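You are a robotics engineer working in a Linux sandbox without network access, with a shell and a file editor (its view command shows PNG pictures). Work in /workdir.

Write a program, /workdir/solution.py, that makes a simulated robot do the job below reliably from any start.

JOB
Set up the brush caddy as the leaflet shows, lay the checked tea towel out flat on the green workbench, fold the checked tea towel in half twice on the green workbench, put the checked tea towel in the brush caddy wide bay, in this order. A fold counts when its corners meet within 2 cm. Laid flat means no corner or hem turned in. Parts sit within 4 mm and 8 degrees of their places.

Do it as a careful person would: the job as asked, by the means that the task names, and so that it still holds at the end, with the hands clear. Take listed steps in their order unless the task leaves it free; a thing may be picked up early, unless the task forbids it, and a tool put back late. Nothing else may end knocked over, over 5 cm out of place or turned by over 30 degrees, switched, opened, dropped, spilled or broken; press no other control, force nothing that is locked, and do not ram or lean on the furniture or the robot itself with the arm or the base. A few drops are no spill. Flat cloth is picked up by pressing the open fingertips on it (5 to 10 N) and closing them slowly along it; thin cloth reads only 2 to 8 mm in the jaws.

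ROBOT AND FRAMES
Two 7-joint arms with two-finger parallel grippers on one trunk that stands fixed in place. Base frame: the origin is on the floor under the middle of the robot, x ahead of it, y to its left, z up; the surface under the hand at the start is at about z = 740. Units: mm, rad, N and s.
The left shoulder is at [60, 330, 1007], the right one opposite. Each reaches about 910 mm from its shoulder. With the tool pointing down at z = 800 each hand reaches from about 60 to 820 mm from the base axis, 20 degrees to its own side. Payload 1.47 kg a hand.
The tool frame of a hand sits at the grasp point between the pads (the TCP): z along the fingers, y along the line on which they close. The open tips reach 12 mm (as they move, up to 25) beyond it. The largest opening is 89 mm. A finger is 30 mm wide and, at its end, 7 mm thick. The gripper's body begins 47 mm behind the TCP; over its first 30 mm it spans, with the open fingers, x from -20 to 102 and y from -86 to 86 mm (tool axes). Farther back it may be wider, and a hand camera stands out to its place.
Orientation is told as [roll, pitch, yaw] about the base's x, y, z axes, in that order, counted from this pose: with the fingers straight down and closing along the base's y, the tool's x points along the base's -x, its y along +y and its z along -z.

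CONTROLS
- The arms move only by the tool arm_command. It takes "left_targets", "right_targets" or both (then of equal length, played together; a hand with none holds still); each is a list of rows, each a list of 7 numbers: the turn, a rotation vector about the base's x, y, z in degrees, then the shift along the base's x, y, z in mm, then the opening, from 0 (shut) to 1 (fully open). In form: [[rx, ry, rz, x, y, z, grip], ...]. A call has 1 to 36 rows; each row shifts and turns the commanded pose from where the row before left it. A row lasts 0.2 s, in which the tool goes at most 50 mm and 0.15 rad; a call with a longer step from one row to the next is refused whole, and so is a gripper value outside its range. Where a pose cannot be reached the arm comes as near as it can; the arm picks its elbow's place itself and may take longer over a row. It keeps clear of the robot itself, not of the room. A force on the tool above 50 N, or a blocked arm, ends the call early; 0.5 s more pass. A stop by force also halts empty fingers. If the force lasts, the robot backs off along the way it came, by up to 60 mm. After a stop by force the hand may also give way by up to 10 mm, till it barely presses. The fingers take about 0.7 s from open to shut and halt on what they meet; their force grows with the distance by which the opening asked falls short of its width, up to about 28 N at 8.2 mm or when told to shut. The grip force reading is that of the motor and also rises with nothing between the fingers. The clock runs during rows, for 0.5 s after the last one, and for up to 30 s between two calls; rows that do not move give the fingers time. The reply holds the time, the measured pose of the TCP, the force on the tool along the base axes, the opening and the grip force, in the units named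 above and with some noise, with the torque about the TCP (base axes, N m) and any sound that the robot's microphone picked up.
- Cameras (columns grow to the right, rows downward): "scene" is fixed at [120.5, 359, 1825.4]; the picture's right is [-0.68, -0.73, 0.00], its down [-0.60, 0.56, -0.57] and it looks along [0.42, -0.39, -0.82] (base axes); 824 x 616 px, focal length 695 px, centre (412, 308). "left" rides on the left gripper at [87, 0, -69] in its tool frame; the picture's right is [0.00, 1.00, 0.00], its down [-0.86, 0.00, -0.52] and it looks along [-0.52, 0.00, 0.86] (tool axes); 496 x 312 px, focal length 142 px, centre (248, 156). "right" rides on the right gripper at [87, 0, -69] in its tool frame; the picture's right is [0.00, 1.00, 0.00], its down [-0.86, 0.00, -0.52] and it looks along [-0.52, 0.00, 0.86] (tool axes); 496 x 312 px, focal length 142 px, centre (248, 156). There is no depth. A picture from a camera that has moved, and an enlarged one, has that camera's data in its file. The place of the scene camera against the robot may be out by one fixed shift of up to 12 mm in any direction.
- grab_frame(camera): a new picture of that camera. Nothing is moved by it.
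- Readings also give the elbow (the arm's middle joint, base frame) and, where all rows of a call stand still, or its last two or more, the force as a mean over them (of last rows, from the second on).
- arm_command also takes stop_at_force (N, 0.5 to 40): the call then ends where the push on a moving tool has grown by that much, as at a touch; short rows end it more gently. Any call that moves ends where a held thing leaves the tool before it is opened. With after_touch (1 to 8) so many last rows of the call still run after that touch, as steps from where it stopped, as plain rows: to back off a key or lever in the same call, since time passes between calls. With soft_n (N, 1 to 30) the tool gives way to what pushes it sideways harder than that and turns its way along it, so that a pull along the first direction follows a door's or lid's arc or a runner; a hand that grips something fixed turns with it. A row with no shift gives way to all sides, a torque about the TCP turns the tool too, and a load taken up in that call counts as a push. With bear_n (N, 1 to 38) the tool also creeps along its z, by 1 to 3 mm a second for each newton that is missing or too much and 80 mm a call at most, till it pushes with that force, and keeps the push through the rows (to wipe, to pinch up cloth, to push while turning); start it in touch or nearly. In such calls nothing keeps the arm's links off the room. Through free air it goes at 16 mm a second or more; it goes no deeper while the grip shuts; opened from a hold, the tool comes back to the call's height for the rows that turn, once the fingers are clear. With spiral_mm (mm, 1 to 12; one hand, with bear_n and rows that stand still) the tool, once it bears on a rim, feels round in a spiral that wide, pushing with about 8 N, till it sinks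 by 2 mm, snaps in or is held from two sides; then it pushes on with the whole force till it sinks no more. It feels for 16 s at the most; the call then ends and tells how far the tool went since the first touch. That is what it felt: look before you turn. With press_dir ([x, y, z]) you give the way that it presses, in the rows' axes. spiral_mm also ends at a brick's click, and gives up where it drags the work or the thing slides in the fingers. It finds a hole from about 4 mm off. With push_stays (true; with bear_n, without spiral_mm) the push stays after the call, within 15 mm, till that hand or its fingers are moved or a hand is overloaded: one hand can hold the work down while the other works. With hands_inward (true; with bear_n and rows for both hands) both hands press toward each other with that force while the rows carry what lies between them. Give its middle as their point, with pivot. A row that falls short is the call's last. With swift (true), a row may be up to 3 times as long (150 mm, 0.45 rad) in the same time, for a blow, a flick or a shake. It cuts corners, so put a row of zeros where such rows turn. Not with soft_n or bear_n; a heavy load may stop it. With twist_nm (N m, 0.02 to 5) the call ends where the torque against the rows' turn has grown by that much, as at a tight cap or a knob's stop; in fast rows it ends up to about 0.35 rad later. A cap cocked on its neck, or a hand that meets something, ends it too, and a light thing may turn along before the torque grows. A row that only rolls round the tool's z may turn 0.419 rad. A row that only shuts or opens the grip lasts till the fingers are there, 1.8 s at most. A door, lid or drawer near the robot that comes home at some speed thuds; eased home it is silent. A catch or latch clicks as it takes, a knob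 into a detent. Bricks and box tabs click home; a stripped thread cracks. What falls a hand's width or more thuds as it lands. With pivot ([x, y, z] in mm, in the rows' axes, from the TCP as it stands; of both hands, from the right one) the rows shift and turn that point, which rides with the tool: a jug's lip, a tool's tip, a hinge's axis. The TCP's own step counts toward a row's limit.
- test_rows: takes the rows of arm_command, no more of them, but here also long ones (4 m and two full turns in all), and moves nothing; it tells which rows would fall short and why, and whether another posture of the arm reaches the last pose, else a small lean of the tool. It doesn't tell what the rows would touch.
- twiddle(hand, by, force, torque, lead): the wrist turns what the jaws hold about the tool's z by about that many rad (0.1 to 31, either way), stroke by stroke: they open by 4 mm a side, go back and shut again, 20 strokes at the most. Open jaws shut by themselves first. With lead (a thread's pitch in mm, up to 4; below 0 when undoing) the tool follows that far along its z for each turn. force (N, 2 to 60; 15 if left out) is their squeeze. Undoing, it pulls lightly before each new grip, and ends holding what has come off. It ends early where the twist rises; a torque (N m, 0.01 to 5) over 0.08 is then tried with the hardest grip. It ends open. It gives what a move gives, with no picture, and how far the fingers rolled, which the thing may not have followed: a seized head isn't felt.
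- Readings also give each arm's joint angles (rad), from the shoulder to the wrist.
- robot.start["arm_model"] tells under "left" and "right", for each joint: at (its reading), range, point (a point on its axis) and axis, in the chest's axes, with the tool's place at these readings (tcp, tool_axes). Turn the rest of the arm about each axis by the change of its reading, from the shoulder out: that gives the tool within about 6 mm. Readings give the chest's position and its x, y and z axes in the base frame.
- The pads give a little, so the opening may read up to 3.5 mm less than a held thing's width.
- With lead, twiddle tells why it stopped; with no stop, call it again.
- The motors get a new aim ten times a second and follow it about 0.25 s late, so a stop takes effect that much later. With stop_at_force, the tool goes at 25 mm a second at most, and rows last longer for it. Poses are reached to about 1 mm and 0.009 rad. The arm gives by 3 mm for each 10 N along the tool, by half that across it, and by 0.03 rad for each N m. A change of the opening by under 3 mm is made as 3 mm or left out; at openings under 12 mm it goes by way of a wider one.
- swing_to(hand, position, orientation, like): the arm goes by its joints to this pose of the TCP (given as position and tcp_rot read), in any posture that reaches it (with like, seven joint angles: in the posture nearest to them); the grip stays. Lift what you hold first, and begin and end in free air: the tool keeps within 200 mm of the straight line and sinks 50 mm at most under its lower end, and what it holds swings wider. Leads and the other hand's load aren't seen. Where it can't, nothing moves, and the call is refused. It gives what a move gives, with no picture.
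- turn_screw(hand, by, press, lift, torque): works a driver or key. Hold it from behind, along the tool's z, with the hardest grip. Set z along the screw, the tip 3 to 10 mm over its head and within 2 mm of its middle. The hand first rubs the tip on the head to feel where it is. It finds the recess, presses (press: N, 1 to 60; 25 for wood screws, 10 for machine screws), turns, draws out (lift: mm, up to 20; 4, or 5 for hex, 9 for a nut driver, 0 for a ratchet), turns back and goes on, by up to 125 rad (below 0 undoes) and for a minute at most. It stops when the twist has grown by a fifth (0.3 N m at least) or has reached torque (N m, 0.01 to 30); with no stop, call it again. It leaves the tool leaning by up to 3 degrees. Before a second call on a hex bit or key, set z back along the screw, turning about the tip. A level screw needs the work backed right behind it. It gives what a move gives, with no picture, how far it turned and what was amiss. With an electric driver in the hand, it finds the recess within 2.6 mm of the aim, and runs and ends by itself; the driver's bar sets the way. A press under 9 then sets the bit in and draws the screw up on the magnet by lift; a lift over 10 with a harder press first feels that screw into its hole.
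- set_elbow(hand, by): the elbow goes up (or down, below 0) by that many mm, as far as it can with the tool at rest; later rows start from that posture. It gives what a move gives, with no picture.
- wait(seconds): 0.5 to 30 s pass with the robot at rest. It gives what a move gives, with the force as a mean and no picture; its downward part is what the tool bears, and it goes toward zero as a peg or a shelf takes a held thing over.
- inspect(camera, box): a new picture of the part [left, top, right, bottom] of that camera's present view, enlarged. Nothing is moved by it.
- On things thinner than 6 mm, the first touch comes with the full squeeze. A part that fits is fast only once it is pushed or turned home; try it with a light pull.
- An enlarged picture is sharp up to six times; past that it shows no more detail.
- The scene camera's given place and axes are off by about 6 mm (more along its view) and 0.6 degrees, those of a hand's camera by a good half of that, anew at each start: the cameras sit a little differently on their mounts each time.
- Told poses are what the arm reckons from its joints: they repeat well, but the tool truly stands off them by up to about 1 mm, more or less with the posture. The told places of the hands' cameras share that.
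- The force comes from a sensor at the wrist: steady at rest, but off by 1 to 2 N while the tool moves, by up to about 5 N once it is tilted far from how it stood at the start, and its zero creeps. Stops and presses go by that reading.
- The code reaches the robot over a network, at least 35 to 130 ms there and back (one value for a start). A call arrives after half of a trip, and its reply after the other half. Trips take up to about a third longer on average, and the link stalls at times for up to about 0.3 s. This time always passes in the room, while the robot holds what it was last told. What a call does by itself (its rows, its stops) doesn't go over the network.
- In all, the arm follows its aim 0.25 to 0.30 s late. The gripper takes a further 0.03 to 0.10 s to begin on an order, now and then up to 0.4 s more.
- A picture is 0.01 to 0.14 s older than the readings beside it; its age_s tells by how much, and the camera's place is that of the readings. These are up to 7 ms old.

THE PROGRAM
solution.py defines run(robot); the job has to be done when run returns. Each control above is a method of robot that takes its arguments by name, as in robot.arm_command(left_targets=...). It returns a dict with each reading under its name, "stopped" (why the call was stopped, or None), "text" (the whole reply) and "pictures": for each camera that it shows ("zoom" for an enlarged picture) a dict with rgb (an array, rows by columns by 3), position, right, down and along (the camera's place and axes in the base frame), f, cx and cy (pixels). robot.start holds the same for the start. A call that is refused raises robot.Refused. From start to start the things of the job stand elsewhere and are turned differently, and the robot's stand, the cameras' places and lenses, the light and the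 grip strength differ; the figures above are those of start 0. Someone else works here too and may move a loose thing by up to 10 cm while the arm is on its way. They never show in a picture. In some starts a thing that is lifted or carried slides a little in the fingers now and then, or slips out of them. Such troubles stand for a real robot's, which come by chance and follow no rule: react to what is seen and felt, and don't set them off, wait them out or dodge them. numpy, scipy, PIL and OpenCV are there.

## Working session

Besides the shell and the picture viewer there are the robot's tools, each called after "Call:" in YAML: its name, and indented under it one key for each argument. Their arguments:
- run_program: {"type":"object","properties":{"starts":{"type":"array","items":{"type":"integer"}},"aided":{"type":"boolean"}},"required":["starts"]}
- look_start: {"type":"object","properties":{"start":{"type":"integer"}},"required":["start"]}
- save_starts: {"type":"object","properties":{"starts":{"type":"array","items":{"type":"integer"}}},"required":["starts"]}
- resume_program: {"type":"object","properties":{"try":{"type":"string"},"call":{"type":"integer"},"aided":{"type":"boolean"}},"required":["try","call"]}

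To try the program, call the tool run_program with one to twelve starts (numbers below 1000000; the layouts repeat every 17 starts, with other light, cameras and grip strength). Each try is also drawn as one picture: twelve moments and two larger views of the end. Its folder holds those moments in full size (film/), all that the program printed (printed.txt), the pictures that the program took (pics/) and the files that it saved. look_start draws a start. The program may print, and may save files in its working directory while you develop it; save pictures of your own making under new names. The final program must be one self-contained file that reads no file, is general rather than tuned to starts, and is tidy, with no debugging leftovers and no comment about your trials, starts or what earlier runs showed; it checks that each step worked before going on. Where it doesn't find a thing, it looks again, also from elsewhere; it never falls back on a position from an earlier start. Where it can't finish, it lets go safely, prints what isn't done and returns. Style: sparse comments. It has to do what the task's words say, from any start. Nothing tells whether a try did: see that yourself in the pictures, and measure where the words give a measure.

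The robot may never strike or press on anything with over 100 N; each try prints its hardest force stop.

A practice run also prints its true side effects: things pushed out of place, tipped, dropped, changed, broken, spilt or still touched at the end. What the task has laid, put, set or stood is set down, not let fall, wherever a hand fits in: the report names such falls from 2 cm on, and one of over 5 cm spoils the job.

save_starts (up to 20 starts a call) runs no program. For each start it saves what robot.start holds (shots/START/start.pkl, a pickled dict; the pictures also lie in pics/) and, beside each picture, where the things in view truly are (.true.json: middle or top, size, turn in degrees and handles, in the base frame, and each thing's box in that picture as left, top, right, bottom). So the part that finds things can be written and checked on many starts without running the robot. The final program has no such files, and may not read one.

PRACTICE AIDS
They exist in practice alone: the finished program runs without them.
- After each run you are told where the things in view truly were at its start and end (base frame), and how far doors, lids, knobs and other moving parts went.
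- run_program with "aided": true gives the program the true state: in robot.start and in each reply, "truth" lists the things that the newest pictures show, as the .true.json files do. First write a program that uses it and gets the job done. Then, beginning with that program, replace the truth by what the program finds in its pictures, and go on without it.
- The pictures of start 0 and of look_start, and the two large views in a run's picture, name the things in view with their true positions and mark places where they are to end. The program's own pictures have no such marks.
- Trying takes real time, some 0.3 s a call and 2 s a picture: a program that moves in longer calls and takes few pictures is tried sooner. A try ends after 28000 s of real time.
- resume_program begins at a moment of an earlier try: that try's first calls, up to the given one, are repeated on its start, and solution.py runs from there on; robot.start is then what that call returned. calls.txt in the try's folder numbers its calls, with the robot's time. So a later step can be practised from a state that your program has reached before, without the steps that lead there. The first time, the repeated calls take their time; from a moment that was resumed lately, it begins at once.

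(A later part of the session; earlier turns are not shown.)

```bash
cd /workdir && cat src/75_spread.py
```

```text
# ---------------------------------------------------------------- laying the towel flat

class Spreading(Handling):
    def in_left_reach(self, xy):
        return norm(xy - self.left.chain.shoulder[:2]) < 790

    def draw_out(self, ends):
        """Draws the ends of the heap apart; if the left hand cannot do its part, the right one brings it nearer."""
        length = norm(ends[0].tip - ends[1].tip)
        hands = (self.left, self.right) if self.in_left_reach(ends[0].tip) and length > 170 else (self.right,)
        tracks = {}
        for hand, end, aside, inward in zip(hands, ends, (0, min(length + 110, 380)), (-90, 90)):
            start, goal = end.tip + 12 * end.inward, self.home + [110, -5 - aside]
            yaw, swing = facing(hand, start, heading(end.inward)), np.clip(wrap(inward - heading(end.inward)), -45, 45)
            tracks[hand] = [(start + s * (goal - start), tool(yaw + s * swing)) for s in np.linspace(0, 1, 16)]
        self.rub(tracks, 35)
        return len(hands) == 2

    def hang(self, grips, most):
        span = min(norm(self.left.tip - self.right.tip), most - 60)
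        self.lift(self.pair(grips, span, 110, 325))
        span = self.stretch(grips, most)
        self.shake(self.left, self.right)
        spy(self, "hung")  # DEV
        return span

    def pull_open(self, cloth):
        """Lifts the towel by one layer of its near right corner, shakes it out and lays it down lengthwise."""
        hand, (tip, inward) = self.right, cloth.point(direction(225))
        self.pinch_hem(hand, tip, *squared(inward), depth=48, force=4)
        poses = [hand.tip_pose(at(self.home + [110, -aside], BENCH + height), tool(90))
                 for aside, height in ((110, 150), (110, 420), (30, 390), (330, 60), (350, 15))]
        hand.move(hand.leaning(hand.p + 80 * UP, hand.R, hand.p), *poses[:2], speed=30)
        self.shake(hand)
        hand.move(*poses[2:], speed=30)
        self.release(hand)

    def lay(self, span):
        """Lays down the towel that hangs from one hem."""
        far = min(280, self.back - 50 - self.home[0])
        self.draw_on((tool(90), tool(90)), span, 325, ((far, 45, 5), (far - 10, 22, 5), (far - 28, 9, 5)))
        self.release(self.right, self.left, smooth=True)
        self.park_left()

    def unfurl(self, ends, depth):
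        """Hangs the towel from two ends; tells whether they span a diagonal.

        If so, it is laid down as a triangle and taken by the corner that lies on top, at that depth from the hem.
        """
        left, right = self.left, self.right
        self.pinch_corner(right, ends[1], 25)
        if ends[0].score > -0.3:
            self.pinch_hem(left, ends[0].tip, *sorted(ends[0].hems, key=lambda hem: -hem[0]))
        else:
            self.pinch_corner(left, ends[0], 25)
        grips = tool(120), tool(90)
        span = self.hang(grips, 430)
        diagonal = span > 310
        if diagonal:
            far = min(300, self.back - 45 - self.home[0])
            self.rig.together(*[self.pair(grips, span - 6, *stop)
                                for stop in ((far, 230), (far - 105, 165), (far - 255, 42), (far - 280, 12))])
            self.release(right)
            head = left.tip[:2]
            cloth = self.look((170, -260), 340)
            tip, inward = cloth.point(direction(heading(cloth.farthest_from(head) - head) + 68))
            if not 190 < norm(tip - head) < 320:
                raise Failed("no corner came free")
            near = [c for c in cloth.corners if c.score > -0.4 and norm(c.tip - tip) < 70 and c.inward @ inward > 0.8]
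            corner = max(near, key=lambda c: norm(c.tip - head), default=Corner(tip, squared(inward), 0))
            self.pinch_hem(right, corner.tip, *sorted(corner.hems, key=lambda hem: -hem[1]), depth=depth, force=4)
            mark("open")  # DEV
            span = self.hang((tool(90), tool(90)), 340)
        self.lay(span)
        return diagonal

    def rehang(self, right, left):
        """Hangs the towel from the corners of its far hem and lays it down anew."""
        self.pinch_hem(self.right, right.tip, *right.hems)
        self.pinch_hem(self.left, left.tip, *left.hems[::-1])
        self.lay(self.hang((tool(90), tool(90)), 340))

    def stroke(self, hand, corner, tip, inward):
        """Where a hand begins and ends when it drags a corner to a new tip and direction."""
        start, end = corner.tip + 34 * corner.inward, tip + 34 * inward
        yaws = sorted((heading(corner.inward) + side for side in (-90, 90)), key=lambda yaw: abs(wrap(yaw - hand.bearing(start) + 180)))
        R = self.stance(hand, [start, end, end - 24 * inward], yaws, 48)
        goal = turn(UP, np.clip(wrap(heading(inward) - heading(corner.inward)), -40, 40)) @ R
        return start, R, end, goal if hand.reaches(at(end - 24 * inward, LOW), goal) else R, inward

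    def smooth(self, strokes):
        """Drags corners to their places and strokes them out: one finger holds the cloth while the other opens."""
        for hand, (start, R, *_) in strokes.items():
            self.hover(hand, start, R, 0)
            self.touch(hand, start, R, 25)
        n = max(len(hand.path((at(end, hand.p[2]), R), speed=10, spin=5)) for hand, (_, _, end, R, _) in strokes.items())
        rows = {}
        for hand, (_, _, end, R, inward) in strokes.items():
            rows[hand] = [hand.row()] + [hand.row(at(end - hand.p[:2], 0) / n, np.degrees(rotvec(R @ hand.R.T)) / n)] * n
            outward = -at(unit(R[:2, 1]), 0) * np.sign(R[:2, 1] @ inward)
            for hand.grip in np.linspace(0, 48, 7)[1:]:
                rows[hand].append(hand.row(4 * outward))
            rows[hand] += [hand.row()] * 2
        self.rig.play(rows, bear_n=4, press_dir=DOWN)
        self.rig.play({hand: self.withdrawal(hand) for hand in strokes})
        self.park_left()

    def smooth_hem(self, cloth, far):
        """Draws the far or the near hem out to the towel's full size."""
        corners, (ahead, aside) = cloth.four(), cloth.axes
        ends, others, out = (corners[::3], corners[1:3], ahead) if far else (corners[1:3], corners[::3], -ahead)
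        depth = max(np.mean([c.tip @ out for c in others]) + LENGTH, *(c.tip @ out for c in ends)) + 4
        if far:
            depth += max(self.home[0] - 10 - np.mean([c.tip[0] for c in others]), 0)
        middle, jobs = np.mean([c.tip @ aside for c in corners]), []
        for corner, side in zip(ends, (aside, -aside)):
            goal = depth * out + max(middle * (side @ aside) + WIDTH / 2 + 7, corner.tip @ side) * side
            goal[0] = np.clip(goal[0], min(corner.tip[0], max(self.scene.front + 10, 240)),
                              max(corner.tip[0], min(self.back - 35, self.home[0] + 335)))
            jobs.append((corner, goal, -unit(side + out)))
            log("SMOOTH", far, corner.tip, goal, corner.score)  # DEV
        strokes = []
        try:
            strokes.append({self.right: self.stroke(self.right, *jobs[1]), self.left: self.stroke(self.left, *jobs[0])})
        except Failed:
            for job in jobs:
                with contextlib.suppress(Failed):
                    strokes.append({self.right: self.stroke(self.right, *job)})
        for stroke in strokes:
            self.smooth(stroke)

    def improve(self, cloth, done):
        """Takes the next step toward a flat towel and returns its name."""
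        last, flaws = done[-1], cloth.flaws()
        smoothed = sum(1 for _ in itertools.takewhile(lambda step: step in ("far", "near"), done[::-1]))
        if (last == "fold" and cloth.share < 0.65) or (last == "hang" and cloth.share < 0.5) or done[-3:] == ["failed"] * 3:
            mark("pull")  # DEV
            self.pull_open(cloth)
            return "draw"
        if last in ("fold", "unfurl", "hang", "rehang", "far", "near") and cloth.share > (0.72, 0.72, 0.8, 0.8, 0.96, np.inf)[smoothed]:
            if smoothed < 2 or flaws.max() < 3.5:
                far = smoothed % 2 == 0 if smoothed < 2 or cloth.share < 0.94 else flaws[::3].sum() > flaws[1:3].sum()
                mark("far" if far else "near")  # DEV
                self.smooth_hem(cloth, far)
                return "far" if far else "near"
        stuck = cloth.share < 0.75 and [step for step in done if step != "turn"][-2:] == ["rehang"] * 2
        ahead = 0.5 if last == "turn" else -0.1 if "rehang" in done[-5:] else 0.1
        hem = cloth.cleanest_hem(ahead) if cloth.share > 0.5 and not stuck else None
        if hem and done[-3:] != ["turn"] * 3:
            angle = wrap(90 - heading(hem[1].tip - hem[0].tip))
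            log("HEM", hem[0].tip, hem[0].score, hem[1].tip, hem[1].score, angle)  # DEV
            if abs(angle) < 30 and self.in_left_reach(hem[1].tip) and last != "failed":
                mark("rehang")  # DEV
                self.rehang(*hem)
                return "rehang"
            mark("turn")  # DEV
            self.turn_round(cloth, np.clip(angle, -100, 100), np.minimum(self.home + [140, -150], 425))
            return "turn"
        ends = cloth.ends()
        log("ENDS", *[v for c in ends for v in (c.tip, c.score)])  # DEV
        if last != "draw" or not self.in_left_reach(ends[0].tip):
            mark("draw")  # DEV
            return "draw" if self.draw_out(ends) else "fetch"
        mark("tri")  # DEV
        return "unfurl" if self.unfurl(ends, 49 if {"unfurl", "fold"} & set(done) else 22) else "hang"

    def spread(self, state):
        """Returns the towel as seen lying flat; state is "heap" or "fold"."""
        done = [state]
        for _ in range(50):
            cloth = self.look()
            log("FOUR", cloth.share, cloth.flaws(), done[-1])  # DEV
            if cloth.share >= 0.975 and cloth.flaws().max() < 1 + 0.1 * done.count("rehang"):
                return cloth
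            if self.rig.reply["clock"] > TRUTH.get("until", 1e9): break  # DEV
            try:
                done.append(self.improve(cloth, done))
            except Failed as trouble:
                log("TROUBLE", trouble)  # DEV
                print(f"Looking again: {trouble}.")
                done.append("failed")
                self.let_go()
        raise Failed("the towel does not lie flat")
```

```bash
cd /workdir && cat src/80_fold.py src/90_main.py src/57_room.py
```

```text
# ---------------------------------------------------------------- folding and stowing

FOLDS = 6


class Towel(Spreading):
    def fold_across(self, cloth):
        """Lifts the towel by the middles of its side hems and draws both halves onto the bench together."""
        corners = np.array([corner.tip for corner in cloth.four()])
        left, right = corners[:2].mean(0), corners[2:].mean(0)
        across, grips = unit(right - left), (tool(90), tool(270))
        for hand, middle, inward in ((self.right, right, -across), (self.left, left, across)):
            xy = middle + 16 * inward
            self.pinch_layers(hand, xy, self.stance(hand, [xy, xy + 15 * inward], [heading(-inward)], 43), 1.5)
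        self.lift(self.pair(grips, norm(right - left) - 60, 130, 182))
        span = self.stretch(grips, 340)
        spy(self, "halves")  # DEV
        self.draw_on(grips, span, 182, ((140, 18, 5), (152, 9, 5)))
        self.release(self.right, self.left)
        self.park_left()

    def fold_again(self, cloth):
        """The same with the strip, which lies along x."""
        corners = cloth.quad()
        left, right = corners[:2].mean(0), corners[2:].mean(0)
        aside, pitches = unit(left - right), (-30, 10)
        on_hems = right + 16 * aside, tool(heading(aside), pitches[1])
        self.hover(self.right, on_hems[0], standing(self.right, *on_hems)[1], 43)
        self.pinch_layers(self.left, left - 16 * aside, tool(heading(aside), pitches[0]), 1.5)
        self.left.shift(8 * UP)
        self.pinch_layers(self.right, *on_hems, 2.9)
        grips, span = [tool(90, pitch) for pitch in pitches], norm(self.left.tip - self.right.tip)
        self.lift(self.pair(grips, span, 130, 165, aside=-105), 60)
        spy(self, "quarters")  # DEV
        self.draw_on(grips, span, 165, ((136, 18, 18), (148, 9, 18)), -105)
        self.release(self.right, self.left)
        self.park_left()

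    def turn_lengthwise(self, strip):
        """Turns the strip until it lies along x, with its fold on the left; returns it as seen then."""
        for _ in range(3):
            self.turn_round(strip, wrap(110 - heading(strip.box()[1]), 180) + 70, self.home + [155, -155])
            strip = self.look()
            say("spin", strip)  # DEV
            if abs(wrap(heading(strip.box()[1]), 180)) < 20:
                return strip
        raise Failed("the strip does not turn")

    def fold_twice(self, cloth, slack):
        """Returns the folded towel as seen; a fold is good if it is hardly more than half as large as before."""
        left, near, right, far = cloth.sides()
        say("flat", cloth); mark("fold1")  # DEV
        self.fold_across(cloth)
        strip = self.look()
        say("fold1", strip); mark("spin")  # DEV
        length, width = strip.box()[2:]
        if not (-8 < width - (left + right) / 4 < 10 + slack and abs(length - (near + far) / 2) < 20 + slack):
            raise Failed("the corners of the first fold do not meet")
        strip = self.turn_lengthwise(strip)
        mark("fold2")  # DEV
        self.fold_again(strip)
        square = self.look()
        close(self, square.centre); say("fold2", square)  # DEV
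        (left, near, right, far), (length, width) = square.sides(), strip.box()[2:]
        log("JUDGE", near - width, right - length / 2, left - length / 2, far - width)  # DEV
        if not (-15 < near - width < 13 + slack and -12 < right - length / 2 < 11 + slack and max(square.box()[2:]) < 175):
            raise Failed("the corners of the second fold do not meet")
        return square

    def fold(self):
        """Lays the towel flat and folds it, anew where a fold comes out badly; returns it as seen."""
        for attempt in range(FOLDS):
            cloth = self.spread("fold" if attempt else "heap")
            try:
                square = self.fold_twice(cloth, max(attempt - 1, 0))
                if self.rig.reply["clock"] < TRUTH.get("again", 0): log("FORCED"); continue  # DEV
                return square
            except Failed as trouble:
                log("TROUBLE", trouble)  # DEV
                print(f"Beginning again with the towel: {trouble}.")
                self.let_go()
        raise Failed("the corners of the folds do not meet")

    def push_aside(self, cloth, y):
        """Drags the folded towel to the right of y."""
        by = y - cloth.outline[:, 1].max()
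        if by < 0:
            self.rub({self.right: [(cloth.centre + [0, s * by - 35], tool(180)) for s in np.linspace(0, 1, 16)]})

    def scoop(self, edge, inward, yaw, depth=70):
        """Gathers all layers from an edge: the outer finger sweeps in while the inner one stands on the cloth."""
        hand, opening = self.right, depth + 6
        xy, R = edge + inward * (opening / 2 - 6), turn(at(perp(inward), 0), -3) @ tool(yaw)
        self.hover(hand, xy, R, opening)
        self.touch(hand, xy, R, 20)
        rows = [hand.row()] * 2
        for hand.grip in np.linspace(opening, 14, 13)[1:]:
            rows.append(hand.row(at(inward, 0) * (opening - 14) / 24))
        hand.play(rows + hand.grip_rows(0) + [hand.row()] * 2, bear_n=12, press_dir=DOWN)
        log("SCOOP", hand.opening, hand.p)  # DEV

    def stow(self, cloth):
        """Carries the folded towel by its far edge and draws it into the wide bay, over the near rim."""
        hand, caddy = self.right, self.scene.caddy
        corners, side = cloth.quad(), np.sign(direction(caddy.yaw)[1])
        inward = unit(perp(corners[0] - corners[3]))
        self.scoop((corners[0] + corners[3]) / 2, inward, heading(inward) - 90 * side)
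        bay, away, R = caddy.point([Caddy.BAY, 0, 0])[:2], direction(caddy.yaw - 90 * side), tool(caddy.yaw)

        def over(ahead, height):
            return hand.tip_pose(at(bay + ahead * away, BENCH + height), R)

        hand.move(at(hand.p, BENCH + 200), hand.leaning(at(hand.p, BENCH + 330), hand.R, hand.p), speed=25)
        self.check_hold(hand)
        hand.move(over(-115, 305), over(-115, 130), speed=20)
        self.rig.wait(1.0)
        self.check_hold(hand)
        spy(self, "over bay")  # DEV
        hand.move(over(-115, 100), over(-85, 78), over(-40, 55), over(5, 32), over(18, Caddy.FLOOR + 14), speed=15)
        hand.shift([0, 0, -25], stop_at_force=2.5)
        rows = [hand.row()]
        for hand.grip in np.linspace(14, 60, 7)[1:]:
            rows.append(hand.row(at(away, 0) * 3.8))
        hand.play(rows + [hand.row()], bear_n=4, press_dir=DOWN)
        hand.move(hand.p + 30 * UP, hand.p + 220 * UP, speed=30)

    def is_stowed(self):
        """Whether the towel is seen within the wide bay."""
        hand, caddy = self.right, self.scene.caddy
        bay = caddy.point([Caddy.BAY, 0, Caddy.FLOOR])
        hand.grip = FULL_OPENING
        look_down(hand, bay, 400, 180)
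        plan = Plan(panorama(hand), (self.scene.front, bay[1] - 350), bay[:2] + 250, BENCH + 14)
        local = (plan.xy - bay[:2]) @ turn(UP, caddy.yaw)[:2, :2]
        others = [thing.covers(plan.xy, 3) for thing in self.scene.furniture() if thing is not caddy]
        cloth = Cloth(plan, ~np.any(others + [caddy.covers(plan.xy, 60) & (local[..., 0] > 92)], 0))
        note_cloth(cloth); say("stowed", cloth)  # DEV
        if cloth.found: log("BAY", local[cloth.mask].min(0), local[cloth.mask].max(0), cloth.share)  # DEV
        return cloth.found and np.percentile(np.abs(local[cloth.mask]).max(1), 98) < 100


# ---------------------------------------------------------------- the job

def put_away(towel, room):
    """Folds the towel beside the caddy, slides the caddy back and lays the towel in it."""
    scene = towel.scene
    for _ in range(2):
        room.make()
        save_state(scene, room); TRUTH.update(until=towel.rig.reply["clock"] + UNTIL, again=towel.rig.reply["clock"] + AGAIN)  # DEV
        cloth = towel.fold()
        mark("restore")  # DEV
        towel.push_aside(cloth, scene.caddy.xy[1] - room.moved["caddy"] - 185)
        room.restore()
        towel.park_left()
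        try:
            cloth = towel.look()
            say("before", cloth); mark("stow")  # DEV
            towel.stow(cloth)
            if towel.is_stowed():
                return
        except Failed as trouble:
            log("TROUBLE", trouble)  # DEV
            print(f"Beginning again with the towel: {trouble}.")
            towel.let_go()
    raise Failed("the towel is not in the wide bay")


def attempt(*actions):
    """Does each action as far as it goes."""
    for action in actions:
        try:
            action()
        except Failed as trouble:
            log("TROUBLE", trouble)  # DEV
            print(f"Not done: {trouble}.")


@guard  # DEV
def run(robot):
    scene = Scene(Rig(robot))
    assembly, room = Assembly(scene), Room(scene)
    missing = assembly.run()
    if missing:
        attempt(assembly.put_back)
        print(f"Not done: the caddy lacks {', '.join(missing)}; the towel is neither folded nor in the caddy.")
        return
    towel = Towel(scene)
    try:
        put_away(towel, room)
    except Failed as trouble:
        log("TROUBLE", trouble)  # DEV
        print(f"Not done: {trouble}; the towel is not folded and put in the caddy.")
        attempt(towel.let_go, room.restore)
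    attempt(lambda: assembly.check(3.5), *(lambda hand=hand: scene.park(hand) for hand in assembly.hands))
    if assembly.missing():
        print(f"Not done: no longer seen in place: {', '.join(assembly.missing())}.")
# ---------------------------------------------------------------- making room

class Room:
    """Slides the caddy and the board to the left, to make room for the towel, and back again."""
    SIDE = -190.0
    # Where each is gripped, the tool's yaw against its own and the width between the fingers.
    HOLDS = {"caddy": ((-153, 0, 14 + TIP), 90, 4), "board": ((-50, 14, 16 + TIP), 180, 34)}

    def __init__(self, scene):
        self.scene = scene
        self.moved = dict.fromkeys(self.HOLDS, 0.0)

    def find(self, name):
        scene = self.scene
        for _ in range(3):
            thing, hand = getattr(scene, name), scene.use(scene.rig.right)
            if thing:
                look_down(hand, thing.point([0, 0, 0]), 330, hand.bearing(thing.xy) + 180)
                view = close_view(hand, thing.point(grid([-155, 155], [-80, 80], 20)), 20)
                seen, share = thing.fitted([view], 8.0, 2.0, 0.5)
                log("ROOM", name, share, seen.xy, seen.yaw, seen.xy - thing.xy)  # DEV
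                if share > 0.28:
                    setattr(scene, name, seen)
                    return seen
            scene.survey()
        raise Failed(f"the {name} is not to be seen")

    def slide(self, name, thing, by):
        local, yaw, width = self.HOLDS[name]
        p = thing.point(local)
        poses = [(hand, tool(thing.yaw + yaw + flip)) for hand in self.scene.rig.hands.values() for flip in (0, 180)]
        others = np.array([b for other in self.scene.furniture() if other is not thing for b in other.blocks()]
                          + [block(self.scene.caddy.point([95, 0, 0]), (55, 95), BENCH + 155, self.scene.caddy.yaw)])
        poses = [(hand, R) for hand, R in poses if abs(wrap(split_pose(R)[1] - hand.bearing(p))) > 35
                 and all(hand.reaches(p + shift, R) for shift in ([0, by, 0], [0, by, 150], [0, 0, 150], [0, 0, 0]))]
        if not poses:
            raise Failed(f"the {name} is out of reach")
        hand, R = max(poses, key=lambda pose: min(clearance(p + gripper(width + 20) @ pose[1].T, others), 30)
                      - abs(norm(p[:2] - pose[0].chain.shoulder[:2]) - 450) / 20)
        self.scene.use(hand).move(hand.leaning(at(hand.p, max(hand.p[2], CRUISE)), hand.R, hand.p), grip=width + 20)
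        hand.travel(*hand.leaning(at(p, CRUISE), R, p))
        hand.move((p + 40 * UP, R))
        if not hand.move(p, stop_at_force=4):
            hand.set_grip(max(width - 9, 0))
            if width - 4 < hand.opening < width + 4:
                hand.shift([0, by, 0], speed=12)
                self.moved[name] += hand.p[1] - p[1]
                thing.xy = thing.xy + (hand.p - p)[:2]
            hand.set_grip(width + 20, 2)
        hand.move(hand.p + 50 * UP, hand.leaning(at(hand.p, CRUISE), R, hand.p))

    def arrange(self, wanted):
        for name in self.HOLDS:
            for _ in range(4):
                thing = self.find(name)
                by = wanted(name, thing)
                if abs(by) < 12:
                    break
                self.slide(name, thing, by)
            else:
                raise Failed(f"the {name} does not move")

    def make(self):
        def wanted(name, thing):
            u, v, du, dv, _ = thing.SOLID[0]
            ys = thing.point(grid([-du, du], [-dv, dv], 0))[:, 1]
            return max(min(self.SIDE + 50 * (name == "caddy") - ys.min(), self.scene.left_edge - 8 - ys.max()), 0)

        self.arrange(wanted)

    def restore(self):
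        self.arrange(lambda name, thing: -self.moved[name])
```

```bash
cd /workdir && cat src/00_head.py src/10_kin.py src/20_motion.py
```

```text
"""Sets up the brush caddy, then spreads, folds and stows the tea towel. Units: mm, degrees, N."""
import contextlib
import copy
import itertools

import cv2
import numpy as np
from scipy import ndimage
from scipy.optimize import least_squares
from scipy.spatial.transform import Rotation
from scipy.special import expit

UP = np.array([0.0, 0.0, 1.0])
DOWN = [0, 0, -1]
TOOL_DOWN = np.diag([-1.0, 1.0, -1.0])
FULL_OPENING = 88.8
CAMERA = np.array([87.0, 0.0, -69.0])


class Failed(Exception):
    """A step that did not work."""


def norm(v):
    return float(np.linalg.norm(v))


def unit(v):
    v = np.asarray(v, float)
    return v / max(norm(v), 1e-9)


def at(xy, z):
    return np.array([xy[0], xy[1], z], float)


def heading(v):
    return float(np.degrees(np.arctan2(v[1], v[0])))


def direction(angle):
    return np.array([np.cos(np.radians(angle)), np.sin(np.radians(angle))])


def perp(v):
    return np.array([-v[1], v[0]])


def wrap(angle, period=360.0):
    return (angle + period / 2) % period - period / 2


def turn(axis, angle):
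    return cv2.Rodrigues(unit(axis) * np.radians(angle))[0]


def rotvec(R):
    return Rotation.from_matrix(R).as_rotvec()


def tool(yaw, pitch=0.0, roll=0.0):
    """Fingers down, the camera behind them as seen along yaw; pitch swings the tips forward, roll to the left."""
    return turn(UP, yaw) @ turn([0, 1, 0], -pitch) @ turn([1, 0, 0], roll) @ TOOL_DOWN


def split_pose(R):
    """An orientation as a lean of the fingers from the vertical (rotation vector) and a yaw."""
    axis = np.cross(-UP, R[:, 2])
    lean = unit(axis) * np.arctan2(norm(axis), -R[2, 2])
    return lean, heading(-(cv2.Rodrigues(-lean)[0] @ R)[:, 0])


def join_pose(lean, yaw):
    return cv2.Rodrigues(np.asarray(lean, float))[0] @ tool(yaw)


# ---------------------------------------------------------------- kinematics

JOINT_ROOM = np.array([0.2, 0.2, 0.2, 0.62, 0.3, 0.2, 0.2])


class Chain:
    """Forward and inverse kinematics of one arm, in the base frame."""

    def __init__(self, start, side):
        model = start["arm_model"][side]
        axes, origin = np.array(start["chest axes"]).T, np.array(start["chest position"])
        self.zero = np.array(model["at"])
        self.low, self.high = np.array(model["range"]).T
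        self.points = np.array(model["point"]) @ axes.T + origin
        self.axes = np.array([unit(a) for a in model["axis"]]) @ axes.T
        self.tcp = axes @ np.array(model["tcp"]) + origin
        self.frame = axes @ np.array(model["tool_axes"]).T
        self.shoulder = self.points[0]
        self.sign = np.sign(self.axes[0][2])

    def forward(self, q):
        R, t = np.eye(3), np.zeros(3)
        points, axes = np.zeros((7, 3)), np.zeros((7, 3))
        for i in range(7):
            points[i], axes[i] = R @ self.points[i] + t, R @ self.axes[i]
            step = cv2.Rodrigues(axes[i] * (q[i] - self.zero[i]))[0]
            R, t = step @ R, step @ (t - points[i]) + points[i]
        return R @ self.tcp + t, R @ self.frame, points, axes

    def track(self, q, p, R, rounds=40, swivel=0.0):
        """Joint angles near q for a pose, with the elbow kept up; None if it is out of reach."""
        q = np.array(q, float)
        for n in range(rounds):
            now, frame, points, axes = self.forward(q)
            error = np.r_[(p - now) / 300, cv2.Rodrigues(R @ frame.T)[0].ravel()]
            if n > 2 and norm(error) < 0.003:
                return q
            J = np.vstack([np.cross(axes, now - points).T / 300, axes.T])
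            inverse = J.T @ np.linalg.inv(J @ J.T + 1e-3 * np.eye(6))
            step = inverse @ error
            if n < 6:
                step -= (np.eye(7) - inverse @ J)[:, 2] * 0.4 * (q[2] - swivel)
            q += step * min(1.0, 0.4 / max(np.abs(step).max(), 1e-9))
        return None

    def posture(self, p, R, swivel=0.0):
        """The elbow-up posture for a pose, whatever the joint limits; None if it is out of reach."""
        q = np.array([self.sign * np.radians(heading(p - self.shoulder)), 0.0, 0, 1.7, 0, 1.2, 0])
        q[6] -= self.sign * np.radians(wrap(split_pose(R)[1] - split_pose(self.forward(q)[1])[1]))
        q = self.track(q, p, R, 60, swivel)
        if q is not None:
            q[[4, 6]] = wrap(q[[4, 6]], 2 * np.pi)
        return q

    def solve(self, p, R, swivel=0.0):
        """The same, but only if it leaves every joint some room."""
        q = self.posture(np.asarray(p, float), R, swivel)
        if q is None or np.any(q < self.low + JOINT_ROOM) or np.any(q > self.high - np.minimum(JOINT_ROOM, 0.3)):
            return None
        return q


# ---------------------------------------------------------------- motion

class Hand:
    """One arm with its gripper and camera."""

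    def __init__(self, rig, side):
        self.rig, self.side = rig, side
        self.chain = Chain(rig.reply, side)
        self.grip = FULL_OPENING if self.opening > 85 else self.opening
        self.grip = 0.0 if self.read("grip_force") > 15 else self.grip  # DEV
        self.lens = Lens()

    def read(self, name):
        return self.rig.reply[f"{self.side}_{name}"]

    @property
    def p(self):
        return np.array(self.read("position"), float)

    @property
    def R(self):
        return Rotation.from_euler("xyz", self.read("tcp_rot")).as_matrix() @ TOOL_DOWN

    @property
    def tip(self):
        return self.p + TIP * self.R[:, 2]

    @property
    def yaw(self):
        return split_pose(self.R)[1]

    @property
    def q(self):
        return np.array(self.read("joint angles"), float)

    @property
    def opening(self):
        return float(self.read("opening"))

    @property
    def force(self):
        return np.array(self.rig.reply.get(f"{self.side}_mean force", self.read("wrist_force")), float)

    @property
    def moment(self):
        return np.array(self.read("moment"), float)

    def bearing(self, p):
        return heading(np.asarray(p)[:2] - self.chain.shoulder[:2])

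    def reaches(self, p, R):
        return self.chain.solve(np.asarray(p, float), R) is not None

    def leaning(self, p, R, pivot, rise=0.0):
        """The pose leant about a pivot just enough to reach it, and that much higher; unchanged if no lean helps."""
        axis = at(-perp(direction(self.bearing(pivot))), 0)
        far = norm(pivot[:2] - self.chain.shoulder[:2]) > 450
        for angle in range(0, 67, 3) if far else range(0, -43, -3):
            lean = turn(axis, angle)
            pose = pivot + lean @ (p - pivot), lean @ R
            if self.reaches(*pose) and (not rise or self.reaches(pose[0] + rise * UP, pose[1])):
                return pose
        return p, R

    def pose(self, p, yaw, rise=0.0):
        """A pose at p with the fingers down, as nearly as the arm's reach allows."""
        p = np.asarray(p, float)
        return self.leaning(p, tool(yaw), p, rise)

    def tip_pose(self, tip, R, rise=0.0):
        """The pose that has the fingertips at a place, leant as far as the arm's reach needs."""
        return self.leaning(tip - TIP * R[:, 2], R, tip, rise)

    def allows(self, p, yaw):
        """The yaw nearest to the one given that the wrist can take at p."""
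        off = wrap(yaw - self.bearing(p))
        return yaw - off + np.copysign(max(abs(off), 24), off)

    def leg(self, start, end, q, speed, spin):
        """Poses along a straight line, turning the way round that the wrist allows."""
        (p0, R0), (p1, R1) = start, end
        (lean0, yaw0), (lean1, yaw1) = split_pose(R0), split_pose(R1)
        short = wrap(yaw1 - yaw0)
        best = None
        for swing in (short, short - np.copysign(360, short)):
            angle = abs(swing) + np.degrees(norm(lean1 - lean0))
            n = max(1, int(np.ceil(max(norm(p1 - p0) / speed, angle / spin) - 1e-6)))
            poses = [(p0 + (p1 - p0) * s, join_pose(lean0 + (lean1 - lean0) * s, yaw0 + swing * s))
                     for s in np.arange(1, n + 1) / n]
            now, slack = q, 1.0
            for pose in poses:
                after = self.chain.track(now, *pose)
                now = now if after is None else after
                slack = min(slack, np.pi - 0.09 - np.abs(now[[4, 6]]).max())
            if best is None or slack > max(best[0] + 0.05, -0.02):
                best = slack, poses, now
            if slack > -0.02:
                break
        return best[1], best[2]

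    def path(self, *stops, speed=45.0, spin=8.0):
        """The poses, row by row, through the stops: points, or (point, orientation) pairs."""
        poses, q = [(self.p, self.R)], self.chain.posture(self.p, self.R)
        if q is None:
            q = self.q
        q[6] = self.q[6] + wrap(q[6] - self.q[6], 2 * np.pi)
        for stop in stops:
            p, R = stop if isinstance(stop, tuple) else (stop, poses[-1][1])
            more, q = self.leg(poses[-1], (np.asarray(p, float), R), q, speed, spin)
            poses += more
        return poses

    def rows(self, *stops, speed=45.0, spin=8.0, grip=None):
        if grip is not None:
            self.grip = grip
        poses = self.path(*stops, speed=speed, spin=spin)
        return [self.row(b[0] - a[0], np.degrees(rotvec(b[1] @ a[1].T))) for a, b in zip(poses, poses[1:])]

    def row(self, shift=(0, 0, 0), spin=(0, 0, 0)):
        return [*map(float, spin), *map(float, shift), float(np.clip(self.grip / FULL_OPENING, 0, 1))]

    def play(self, rows, **options):
        return self.rig.play({self: rows}, **options)

    def move(self, *stops, speed=45.0, spin=8.0, grip=None, **options):
        return self.play(self.rows(*stops, speed=speed, spin=spin, grip=grip), **options)

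    def travel(self, p, R):
        """Goes to a pose in free air, by a swing of the whole arm where straight rows will not do."""
        self.move((p, R))
        if abs(self.q[2]) > 0.6:
            self.raise_elbow()
        if not self.is_at(p, R):
            self.move((p, R))
        if not self.is_at(p, R):
            self.move(self.leaning(at(self.p, max(self.p[2], BENCH + 280)), self.R, self.p))
            self.swing(*self.leaning(at(p, max(p[2], BENCH + 280)), R, p))
            self.move((p, R))
        if not self.is_at(p, R):
            raise Failed(f"the {self.side} hand did not get to its place")

    def raise_elbow(self):
        try:
            self.rig.reply = self.rig.robot.set_elbow(hand=self.side, by=200)
        except self.rig.robot.Refused as e:
            log("elbow refused", e)  # DEV
            return
        log_reply(self.rig.reply, {self: []}, {"elbow": self.q.tolist()})  # DEV

    def is_at(self, p, R):
        return norm(self.p - p) < 5 and norm(rotvec(R @ self.R.T)) < 0.06

    def swing(self, p, R, swivel=0.0):
        """Goes through free air into the elbow-up posture for a pose."""
        like = self.chain.solve(p, R, swivel)
        like = self.chain.solve(p, R) if like is None else like
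        if like is None:
            return False
        try:
            self.rig.reply = self.rig.robot.swing_to(
                hand=self.side, position=[float(x) for x in p], like=[float(x) for x in like],
                orientation=[float(x) for x in Rotation.from_matrix(R @ TOOL_DOWN).as_euler("xyz")])
        except self.rig.robot.Refused as e:
            log("swing refused", e)  # DEV
            return False
        log_reply(self.rig.reply, {self: []}, {"swing": self.q.tolist()})  # DEV
        return True

    def shift(self, by, speed=45.0, **options):
        n = max(1, int(np.ceil(norm(by) / speed)))
        return self.play([self.row(np.asarray(by, float) / n)] * n, **options)

    def grip_rows(self, opening, steps=1):
        rows = []
        for self.grip in np.linspace(min(self.grip, self.opening) if opening < self.grip else self.opening,
                                     opening, steps + 1)[1:]:
            rows.append(self.row())
        return rows

    def set_grip(self, opening, steps=1):
        return self.play(self.grip_rows(opening, steps) + [self.row()])

    def picture(self, box=None):
        return self.rig.picture(self.side, box)


class Rig:
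    """The robot with its latest readings."""

    def __init__(self, robot):
        self.robot, self.reply = robot, robot.start
        self.left, self.right = Hand(self, "left"), Hand(self, "right")
        self.hands = {"left": self.left, "right": self.right}

    def play(self, rows, **options):
        """Plays the rows of one or both hands; returns why they were cut short, if they were."""
        n = max(len(r) for r in rows.values())
        rows = {hand: r + [hand.row()] * (n - len(r)) for hand, r in rows.items()}
        for i in range(0, n, 36):
            self.reply = self.robot.arm_command(**{f"{h.side}_targets": r[i:i + 36] for h, r in rows.items()}, **options)
            log_reply(self.reply, rows, options)  # DEV
            if self.reply["stopped"]:
                return self.reply["stopped"]
        return None

    def together(self, *stops, speed=40.0):
        """Takes both hands through stops, each a pair (left, right) of (fingertip place, orientation)."""
        hands = self.left, self.right
        rows, poses, now = {h: [] for h in hands}, [(h.p, h.R) for h in hands], [(h.tip, h.R) for h in hands]
        for stop in stops:
            pieces = int(np.ceil(max(norm(b[0] - a[0]) for a, b in zip(now, stop)) / (3 * speed) + 1e-6))
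            for s in np.arange(1, pieces + 1) / pieces:
                goals = [h.tip_pose(a[0] + s * (b[0] - a[0]), cv2.Rodrigues(s * rotvec(b[1] @ a[1].T))[0] @ a[1])
                         for h, a, b in zip(hands, now, stop)]
                log("DUET", [(h.reaches(*g), int(np.degrees(norm(split_pose(g[1])[0])))) for h, g in zip(hands, goals)], (lambda a, b: np.linalg.norm(a[:, None] - b, axis=-1).min())(*[p + gripper(0) @ R.T for p, R in goals]))  # DEV
                steps = [(b[0] - a[0], np.degrees(rotvec(b[1] @ a[1].T))) for a, b in zip(poses, goals)]
                n = int(np.ceil(max(max(norm(shift) / speed, norm(spin) / 7.5, 0.5) for shift, spin in steps)))
                for hand, (shift, spin) in zip(hands, steps):
                    rows[hand] += [hand.row(shift / n, spin / n)] * n
                poses = goals
            now = stop
        if self.play(rows) or any(norm(h.p - pose[0]) > 15 for h, pose in zip(hands, poses)):
            raise Failed("the hands did not get to their places")

    def wait(self, seconds=0.5):
        self.reply = self.robot.wait(seconds=seconds)

    def picture(self, camera, box=None):
        if box is None:
            reply = self.robot.grab_frame(camera=camera)
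        else:
            reply = self.robot.inspect(camera=camera, box=[int(b) for b in box])
        data = reply["pictures"][camera if box is None else "zoom"]
        note_truth(reply, data, camera, self)  # DEV
        return View(data, self.hands[camera].lens if camera in self.hands else None)
```

```bash
cd /workdir && cat src/40_vantage.py src/45_scene.py && sed -n 1,60p src/50_grasp.py && cat tmp/m4.py
```

```text
# ---------------------------------------------------------------- taking pictures

CAMERA_AXES = np.array([[0.0, 1, 0], [-0.857, 0, -0.515], [-0.515, 0, 0.857]])
CRUISE = BENCH + 225


def zoom(hand, points, margin=25.0):
    """An enlarged picture that holds the points."""
    whole = hand.rig.robot.start["pictures"][hand.side]
    size = np.array(whole["rgb"].shape[1::-1])
    local = ((np.array(points) - hand.p) @ hand.R - CAMERA) @ CAMERA_AXES.T
    depth = np.maximum(local[:, 2:], 30)
    pixels, room = size / 2 + whole["f"] * local[:, :2] / depth, margin * whole["f"] / depth
    low, high = (pixels - room).min(0), (pixels + room).max(0)
    box = size * np.clip(((high - low) / size).max(), 0.2, 1)
    corner = np.clip((low + high - box) / 2, 0, size - box)
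    return hand.picture([*corner, *(corner + box)])


def panorama(hand):
    """Four pictures that cover what the fingers leave free."""
    return [hand.picture([u, v, u + 149, v + 94]) for u in (100, 247) for v in (0, 90)]


def eye_at(eye, R):
    return np.asarray(eye, float) - R @ CAMERA, R


def look_down(hand, target, distance, yaw, slant=0):
    """Takes the camera over the target, slanted as little from the given slant as its reach needs."""
    axis = at(-perp(direction(hand.bearing(target))), 0)
    for angle in sorted(range(-30, 55, 6), key=lambda a: abs(a - slant)):
        lean = turn(axis, angle)
        p, R = eye_at(target + lean @ UP * distance, lean @ tool(yaw, -10))
        p[2] = max(p[2], CRUISE)
        if hand.reaches(p, R):
            return hand.travel(p, R)
    raise Failed("the camera cannot get there")


def calibrate(hand, caddy, far_views):
    """Learns how the camera sits from pictures of the caddy's holes and pegs; returns the caddy."""
    lens, rims = hand.lens, joined(Caddy.HOLE_RIMS, Caddy.PEG_RIMS)
    target, views, marks = caddy.point([95, 0, 25]), [], []
    for off, slant in ((90, 0), (180, 0), (180, 24), (270, 0)):
        look_down(hand, target, 260, hand.bearing(target) + off, slant)
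        views.append(zoom(hand, caddy.point(grid([45, 150], [-90, 90], 25)), 8))
        x = slide(views[-1:], lambda x, view: Caddy(*x).carry(rims), np.r_[caddy.xy, caddy.yaw], 14)
        marks.append(views[-1].project(Caddy(*x).point(rims[0])))

    def contours(x, view):
        lens.error = x[4:]
        return Caddy(*x[:4]).carry(rims)

    def misses(x):
        shapes = [contours(x, view)[0] for view in views]
        return np.r_[np.ravel([view.project(points) - mark for view, points, mark in zip(views, shapes, marks)]) / 15,
                     (x - guess) / spread]

    guess = np.r_[caddy.xy, caddy.yaw, 0, lens.error]
    spread = np.r_[20, 20, 5, 1, [0.006] * 3, [3.5] * 3]
    x, _ = refine(views, contours, least_squares(misses, guess, x_scale=spread).x, spread, (3, 3, 2, 1.2))
    x, _ = refine(views + far_views, contours, x, spread, (4, 3, 2, 1.2))
    x, share = refine(views, contours, x, spread / 1000, (1.2,))
    log("CAL", hand.side, x[:4], np.degrees(x[4:7]) * 10, x[7:], share)  # DEV
    lens.error = x[4:] if share > 0.6 else guess[4:]
    if share <= 0.6:
        raise Failed("the caddy is not where it was seen")
    return Caddy(*x[:4])


# ---------------------------------------------------------------- the scene

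class Scene:
    """Where the things are, as last seen."""
    LOW, HIGH = (170, -680), (900, 380)

    def __init__(self, rig):
        self.rig = rig
        self.caddy = self.board = self.leaflet = self.heap = None
        self.front = self.left_edge = None
        self.loose, self.doubted = [], []
        self.calibrated = set()
        self.surveys = 0

    def park(self, hand):
        p = hand.chain.shoulder + [300, np.sign(hand.chain.shoulder[1]) * 110, 90]
        if norm(hand.p - p) > 20:
            hand.move(hand.leaning(at(hand.p, max(hand.p[2], CRUISE)), hand.R, hand.p))
            hand.travel(p, tool(hand.bearing(p) + 180))

    def use(self, hand):
        self.park(self.rig.left if hand is self.rig.right else self.rig.right)
        return hand

    def wide_views(self):
        """Pictures of the bench from several places, a little different each time."""
        left, right = self.rig.left, self.rig.right
        jog = at(35 * direction(137 * self.surveys), 0) * (self.surveys > 0)
        self.surveys += 1
        views = {left: [], right: []}
        TRUTH["tag"] = "wide"  # DEV
        for hand, eye, R in ((left, (520, 130, 470), tool(180, -15)), (right, (470, -330, 470), tool(180, -13)),
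                             (right, (520, -330, 470), tool(180, -42)), (right, (290, -70, 400), tool(-20, 10))):
            self.use(hand).travel(*hand.leaning(*eye_at(eye + BENCH * UP + jog, R), eye + BENCH * UP))
            views[hand] += panorama(hand) if R[2, 2] < -0.9 else [hand.picture([100, 0, 396, 186])]
        TRUTH["tag"] = ""  # DEV
        for hand in views:
            hand.lens.cast = bench_cast(views[hand])
        return views

    def find(self, kind, space, least):
        fits = [(score, *thing.fitted(space.views)) for score, thing in kind.candidates(space, 3) if score > least]
        if not fits:
            return None
        score, thing, share = max(fits, key=lambda fit: fit[0] * (fit[2] + 0.1))
        log("FIND", kind.__name__, score, share, thing.xy, thing.yaw)  # DEV
        return thing

    def survey(self):
        """Finds everything but the small parts; returns what it saw."""
        views = self.wide_views()
        every = sum(views.values(), [])
        self.caddy = self.find(Caddy, Space(every, self.LOW, self.HIGH), 0.2)
        if self.caddy is None:
            raise Failed("the caddy is not to be seen")
        for hand in (self.rig.right, self.rig.left):
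            if hand not in self.calibrated:
                self.caddy = calibrate(self.use(hand), self.caddy, views[hand])
                self.calibrated.add(hand)
        space = self.on_bench(Space(every, self.LOW, self.HIGH))
        self.caddy = self.caddy.fitted(every, 2.0, 1.0, 0.3)[0] if self.surveys > 1 else self.caddy
        self.board = self.find(Board, space.within(~self.caddy.covers(space.xy, 30)), 0.12) or self.board
        behind = (self.board or self.caddy).xy[0] + 50
        self.leaflet = self.find(Leaflet, Space(every, (behind, -800), (1000, 330)), 0.3) or self.leaflet
        plan = Plan(views[self.rig.right][:4], (220, -750), (730, 50), BENCH + 10)
        self.heap = Cloth(plan, ~np.any([thing.covers(plan.xy, 12) for thing in self.furniture()], 0))
        return space

    def on_bench(self, space):
        """Finds the bench's front and left edges; returns the space over it."""
        labels, _ = ndimage.label(ndimage.binary_opening(space.level(BENCH)[COLOURS.index("bench")] > 0.5, iterations=4))
        sizes = np.bincount(labels.ravel())
        sizes[0] = 0
        x, y = space.xy[sizes[labels] > sizes.max() / 8].T
        self.front, self.left_edge = np.percentile(x, 0.3) + 1, np.percentile(y, 99.7) - 3
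        log("BENCH", self.front, self.left_edge)  # DEV
        return space.within((space.xy[..., 0] > self.front) & (space.xy[..., 1] < self.left_edge))

    def furniture(self):
        return [thing for thing in (self.caddy, self.board, self.leaflet) if thing]

    def obstacles(self):
        """The blocks of the furniture, with the caddy set up."""
        return np.array([b for thing in self.furniture() + [part.standing(self.caddy, foot) for part, foot, _ in STEPS]
                         for b in thing.blocks()])

    def floor(self, point):
        for thing in (self.caddy, self.board):
            if thing and thing.covers(point):
                return BENCH + thing.SOLID[0][4]
        return BENCH

    def settled(self, rod):
        """The rod set level on what is under it, if it is nearly so."""
        axis = UP if rod.upright else at(rod.axis, 0)
        level = rod.placed(rod.centre + (self.floor(rod.centre) - rod.floor) * UP, axis)
        return level if norm(level.centre - rod.centre) < 8 and norm(level.axis - rod.axis) < 0.15 else rod

    def is_doubted(self, part):
        return any(norm(centre - part.centre) < 8 for centre in self.doubted)

    def find_parts(self, space, kind, count, taken):
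        """The likeliest parts of a kind that are not where other things are."""
        if kind is HANDLE:
            handle = self.find(Handle, space, 0.1)
            if handle:
                handle.rise = self.floor(handle.centre) - BENCH
            return [handle.fitted(space.views, 2.0)[0]] if handle else []
        hidden = (35 if kind.length > 100 else 0, 0)
        fits = [rod.fitted(space.views, hidden=hidden if rod.upright else (0, 0)) for rod in kind.candidates(space, count + 2)]
        found = []
        for rod, sure in sorted(fits, key=lambda fit: self.is_doubted(fit[0]) - fit[1]):
            printed = self.leaflet and self.leaflet.covers(rod.centre, -5)
            others = np.array([b for other in found + taken for b in other.blocks()]).reshape(-1, 9)
            if sure > 0.15 and not printed and clearance(np.linspace(rod.foot, rod.head, 9), others) > 0:
                found.append(self.settled(rod))
                log("PART", kind.name, sure, rod.centre, rod.axis * 100, true_miss(found[-1]))  # DEV
        return found[:count]

    def blocks(self, things):
        """The obstacles that the furniture, the towel and the given things make."""
        blocks = [b for thing in self.furniture() + things for b in thing.blocks()]
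        if self.heap.found:
            inside = ndimage.distance_transform_edt(self.heap.mask)[::12, ::12]
            for xy, depth in zip(self.heap.plan.xy[::12, ::12][inside > 4], inside[inside > 4]):
                if all(clearance(at(xy, BENCH)[None], np.array(rod.blocks())) > 8 for rod in self.loose if not rod.upright):
                    blocks.append(block(xy, (0, 0), BENCH + min(depth, 35), radius=4))
        return np.array(blocks)


# ---------------------------------------------------------------- planning grasps

SPARE = 12.0
HOVER = 48.0


def gripper_parts(opening):
    """Points on the two fingers, on the body and wrist, and on the camera, in the tool frame."""
    half = opening / 2
    profile = np.vstack([[(half, TIP), (half + 7, TIP), (half + 7, 14), (half + 13, 12), (half + 13, 0)],
                         np.linspace((half + 13, -18), (52 + 0.43 * opening, -40 - 0.26 * opening), 6)])
    fingers = [np.array([(x, side * y, z) for x in (-15, -5, 5, 15) for y, z in profile]) for side in (-1, 1)]
    across = np.linspace(-53, 53, 10)
    body = np.vstack([grid(np.linspace(-28, 28, 6), across, -47), grid([-31, 31], across, -59),
                      grid([-38, 38], across, np.arange(-71, -140, -13)), *[circle(50, z, 20) for z in range(-150, -250, -16)]])
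    camera = np.vstack([grid(np.linspace(38, 102, 7), np.linspace(-25, 25, 5), -55), grid(102, [-25, -12, 0, 12, 25], [-70, -85])])
    return *fingers, body, camera


def gripper(opening):
    return np.vstack(gripper_parts(opening))


def close_view(hand, points, margin=25.0):
    """An enlarged picture that holds the points, less what the gripper itself hides."""
    *fingers, body, _ = gripper_parts(hand.opening)
    own = [finger[finger[:, 2] > -35] for finger in fingers] + [body[body[:, 2] > -60]]
    return zoom(hand, points, margin).without([hand.p + part @ hand.R.T for part in own])


def clearance(points, blocks):
    """The least distance between a set of points and the blocks."""
    offset = points[..., None, :2] - blocks[:, :2]
    ahead = offset[..., 0] * blocks[:, 4] + offset[..., 1] * blocks[:, 5]
    along = np.abs(ahead) - blocks[:, 2]
    across = np.abs(offset[..., 1] * blocks[:, 4] - offset[..., 0] * blocks[:, 5]) - blocks[:, 3]
    flat = np.hypot(np.maximum(along, 0), np.maximum(across, 0)) + np.minimum(np.maximum(along, across), 0) - blocks[:, 6]
    over = (points[..., None, 2] - blocks[:, 7] - ahead * blocks[:, 8]) / np.hypot(1, blocks[:, 8])
    gaps = np.where((flat > 0) & (over > 0), np.hypot(flat, over), np.maximum(flat, over))
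    return gaps.min((-1, -2), initial=100)


def posed(points, poses):
    return np.array([p + points @ R.T for p, R in poses])


def carry(hand, goal, blocks, load=np.zeros((0, 3))):
    """Up, across and down to a pose, as low as the things on the way allow."""
    points, best = np.vstack([gripper(hand.opening if len(load) else hand.grip), load]), None
    foot = load[np.argmin(load @ hand.R[2])] if len(load) else np.zeros(3)
    for z in np.arange(BENCH + 110, BENCH + 330, 20):
        tops = [(p, R) if p[2] >= z else hand.leaning(at(p, z), R, at(p, z) + R @ foot) for p, R in ((hand.p, hand.R), goal)]
        across = hand.path(*tops, speed=15, spin=5)[len(hand.path(tops[0], speed=15, spin=5)) - 1:]
        gap = clearance(posed(points, across), blocks[blocks[:, 7] > z - 190]).min()
        if best is None or gap > best[0] + 1:
            best = gap, tops
        if gap > 14:
            break
    log("CARRY", z, best[0])  # DEV
    if norm(best[1][0][0] - hand.p) > 2:
exec(open('/workdir/tmp/m3.py').read().split("T.pinch_layers.__func__")[0])
T.look=lambda *a:tri
narrow=fake([h+[-10,-15],h+[-10,-215],h+[290,-225],h+[280,-15]])
goal=np.minimum(h+[140,-150],425)
for a in (90,-90,20): step('turn %d'%a,lambda:T.turn_round(narrow,a,goal)); step('turnfull',lambda:T.turn_round(full,a,goal))
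o=goal-h; far=fake(rect(max(o[0]-150,S.front-h[0]+3),o[0]+150,0,-300)); hem=far.cleanest_hem(.5); print([c.tip.round() for c in hem],T.in_left_reach(hem[1].tip),far.flaws().round(1))
step('rehang',lambda:T.rehang(*hem)); step('pull',lambda:T.pull_open(stack))
pl=T.pinch_layers; T.pinch_layers=lambda a,b,c,d:pl(a,b,c,1)
step('fold1',lambda:T.fold_across(full)); step('spin',lambda:T.turn_round(strip,90,h+[155,-155])); step('fold2',lambda:T.fold_again(strip2))
g['LOG'].flush(); L=[l for l in open('log.txt') if l.startswith('DUET')]
print('least gap',min(float(l.split()[-1]) for l in L),'bad',sum('False' in l for l in L),'of',len(L),[l.strip() for l in open('log.txt') if l.startswith('PINCH')])
```

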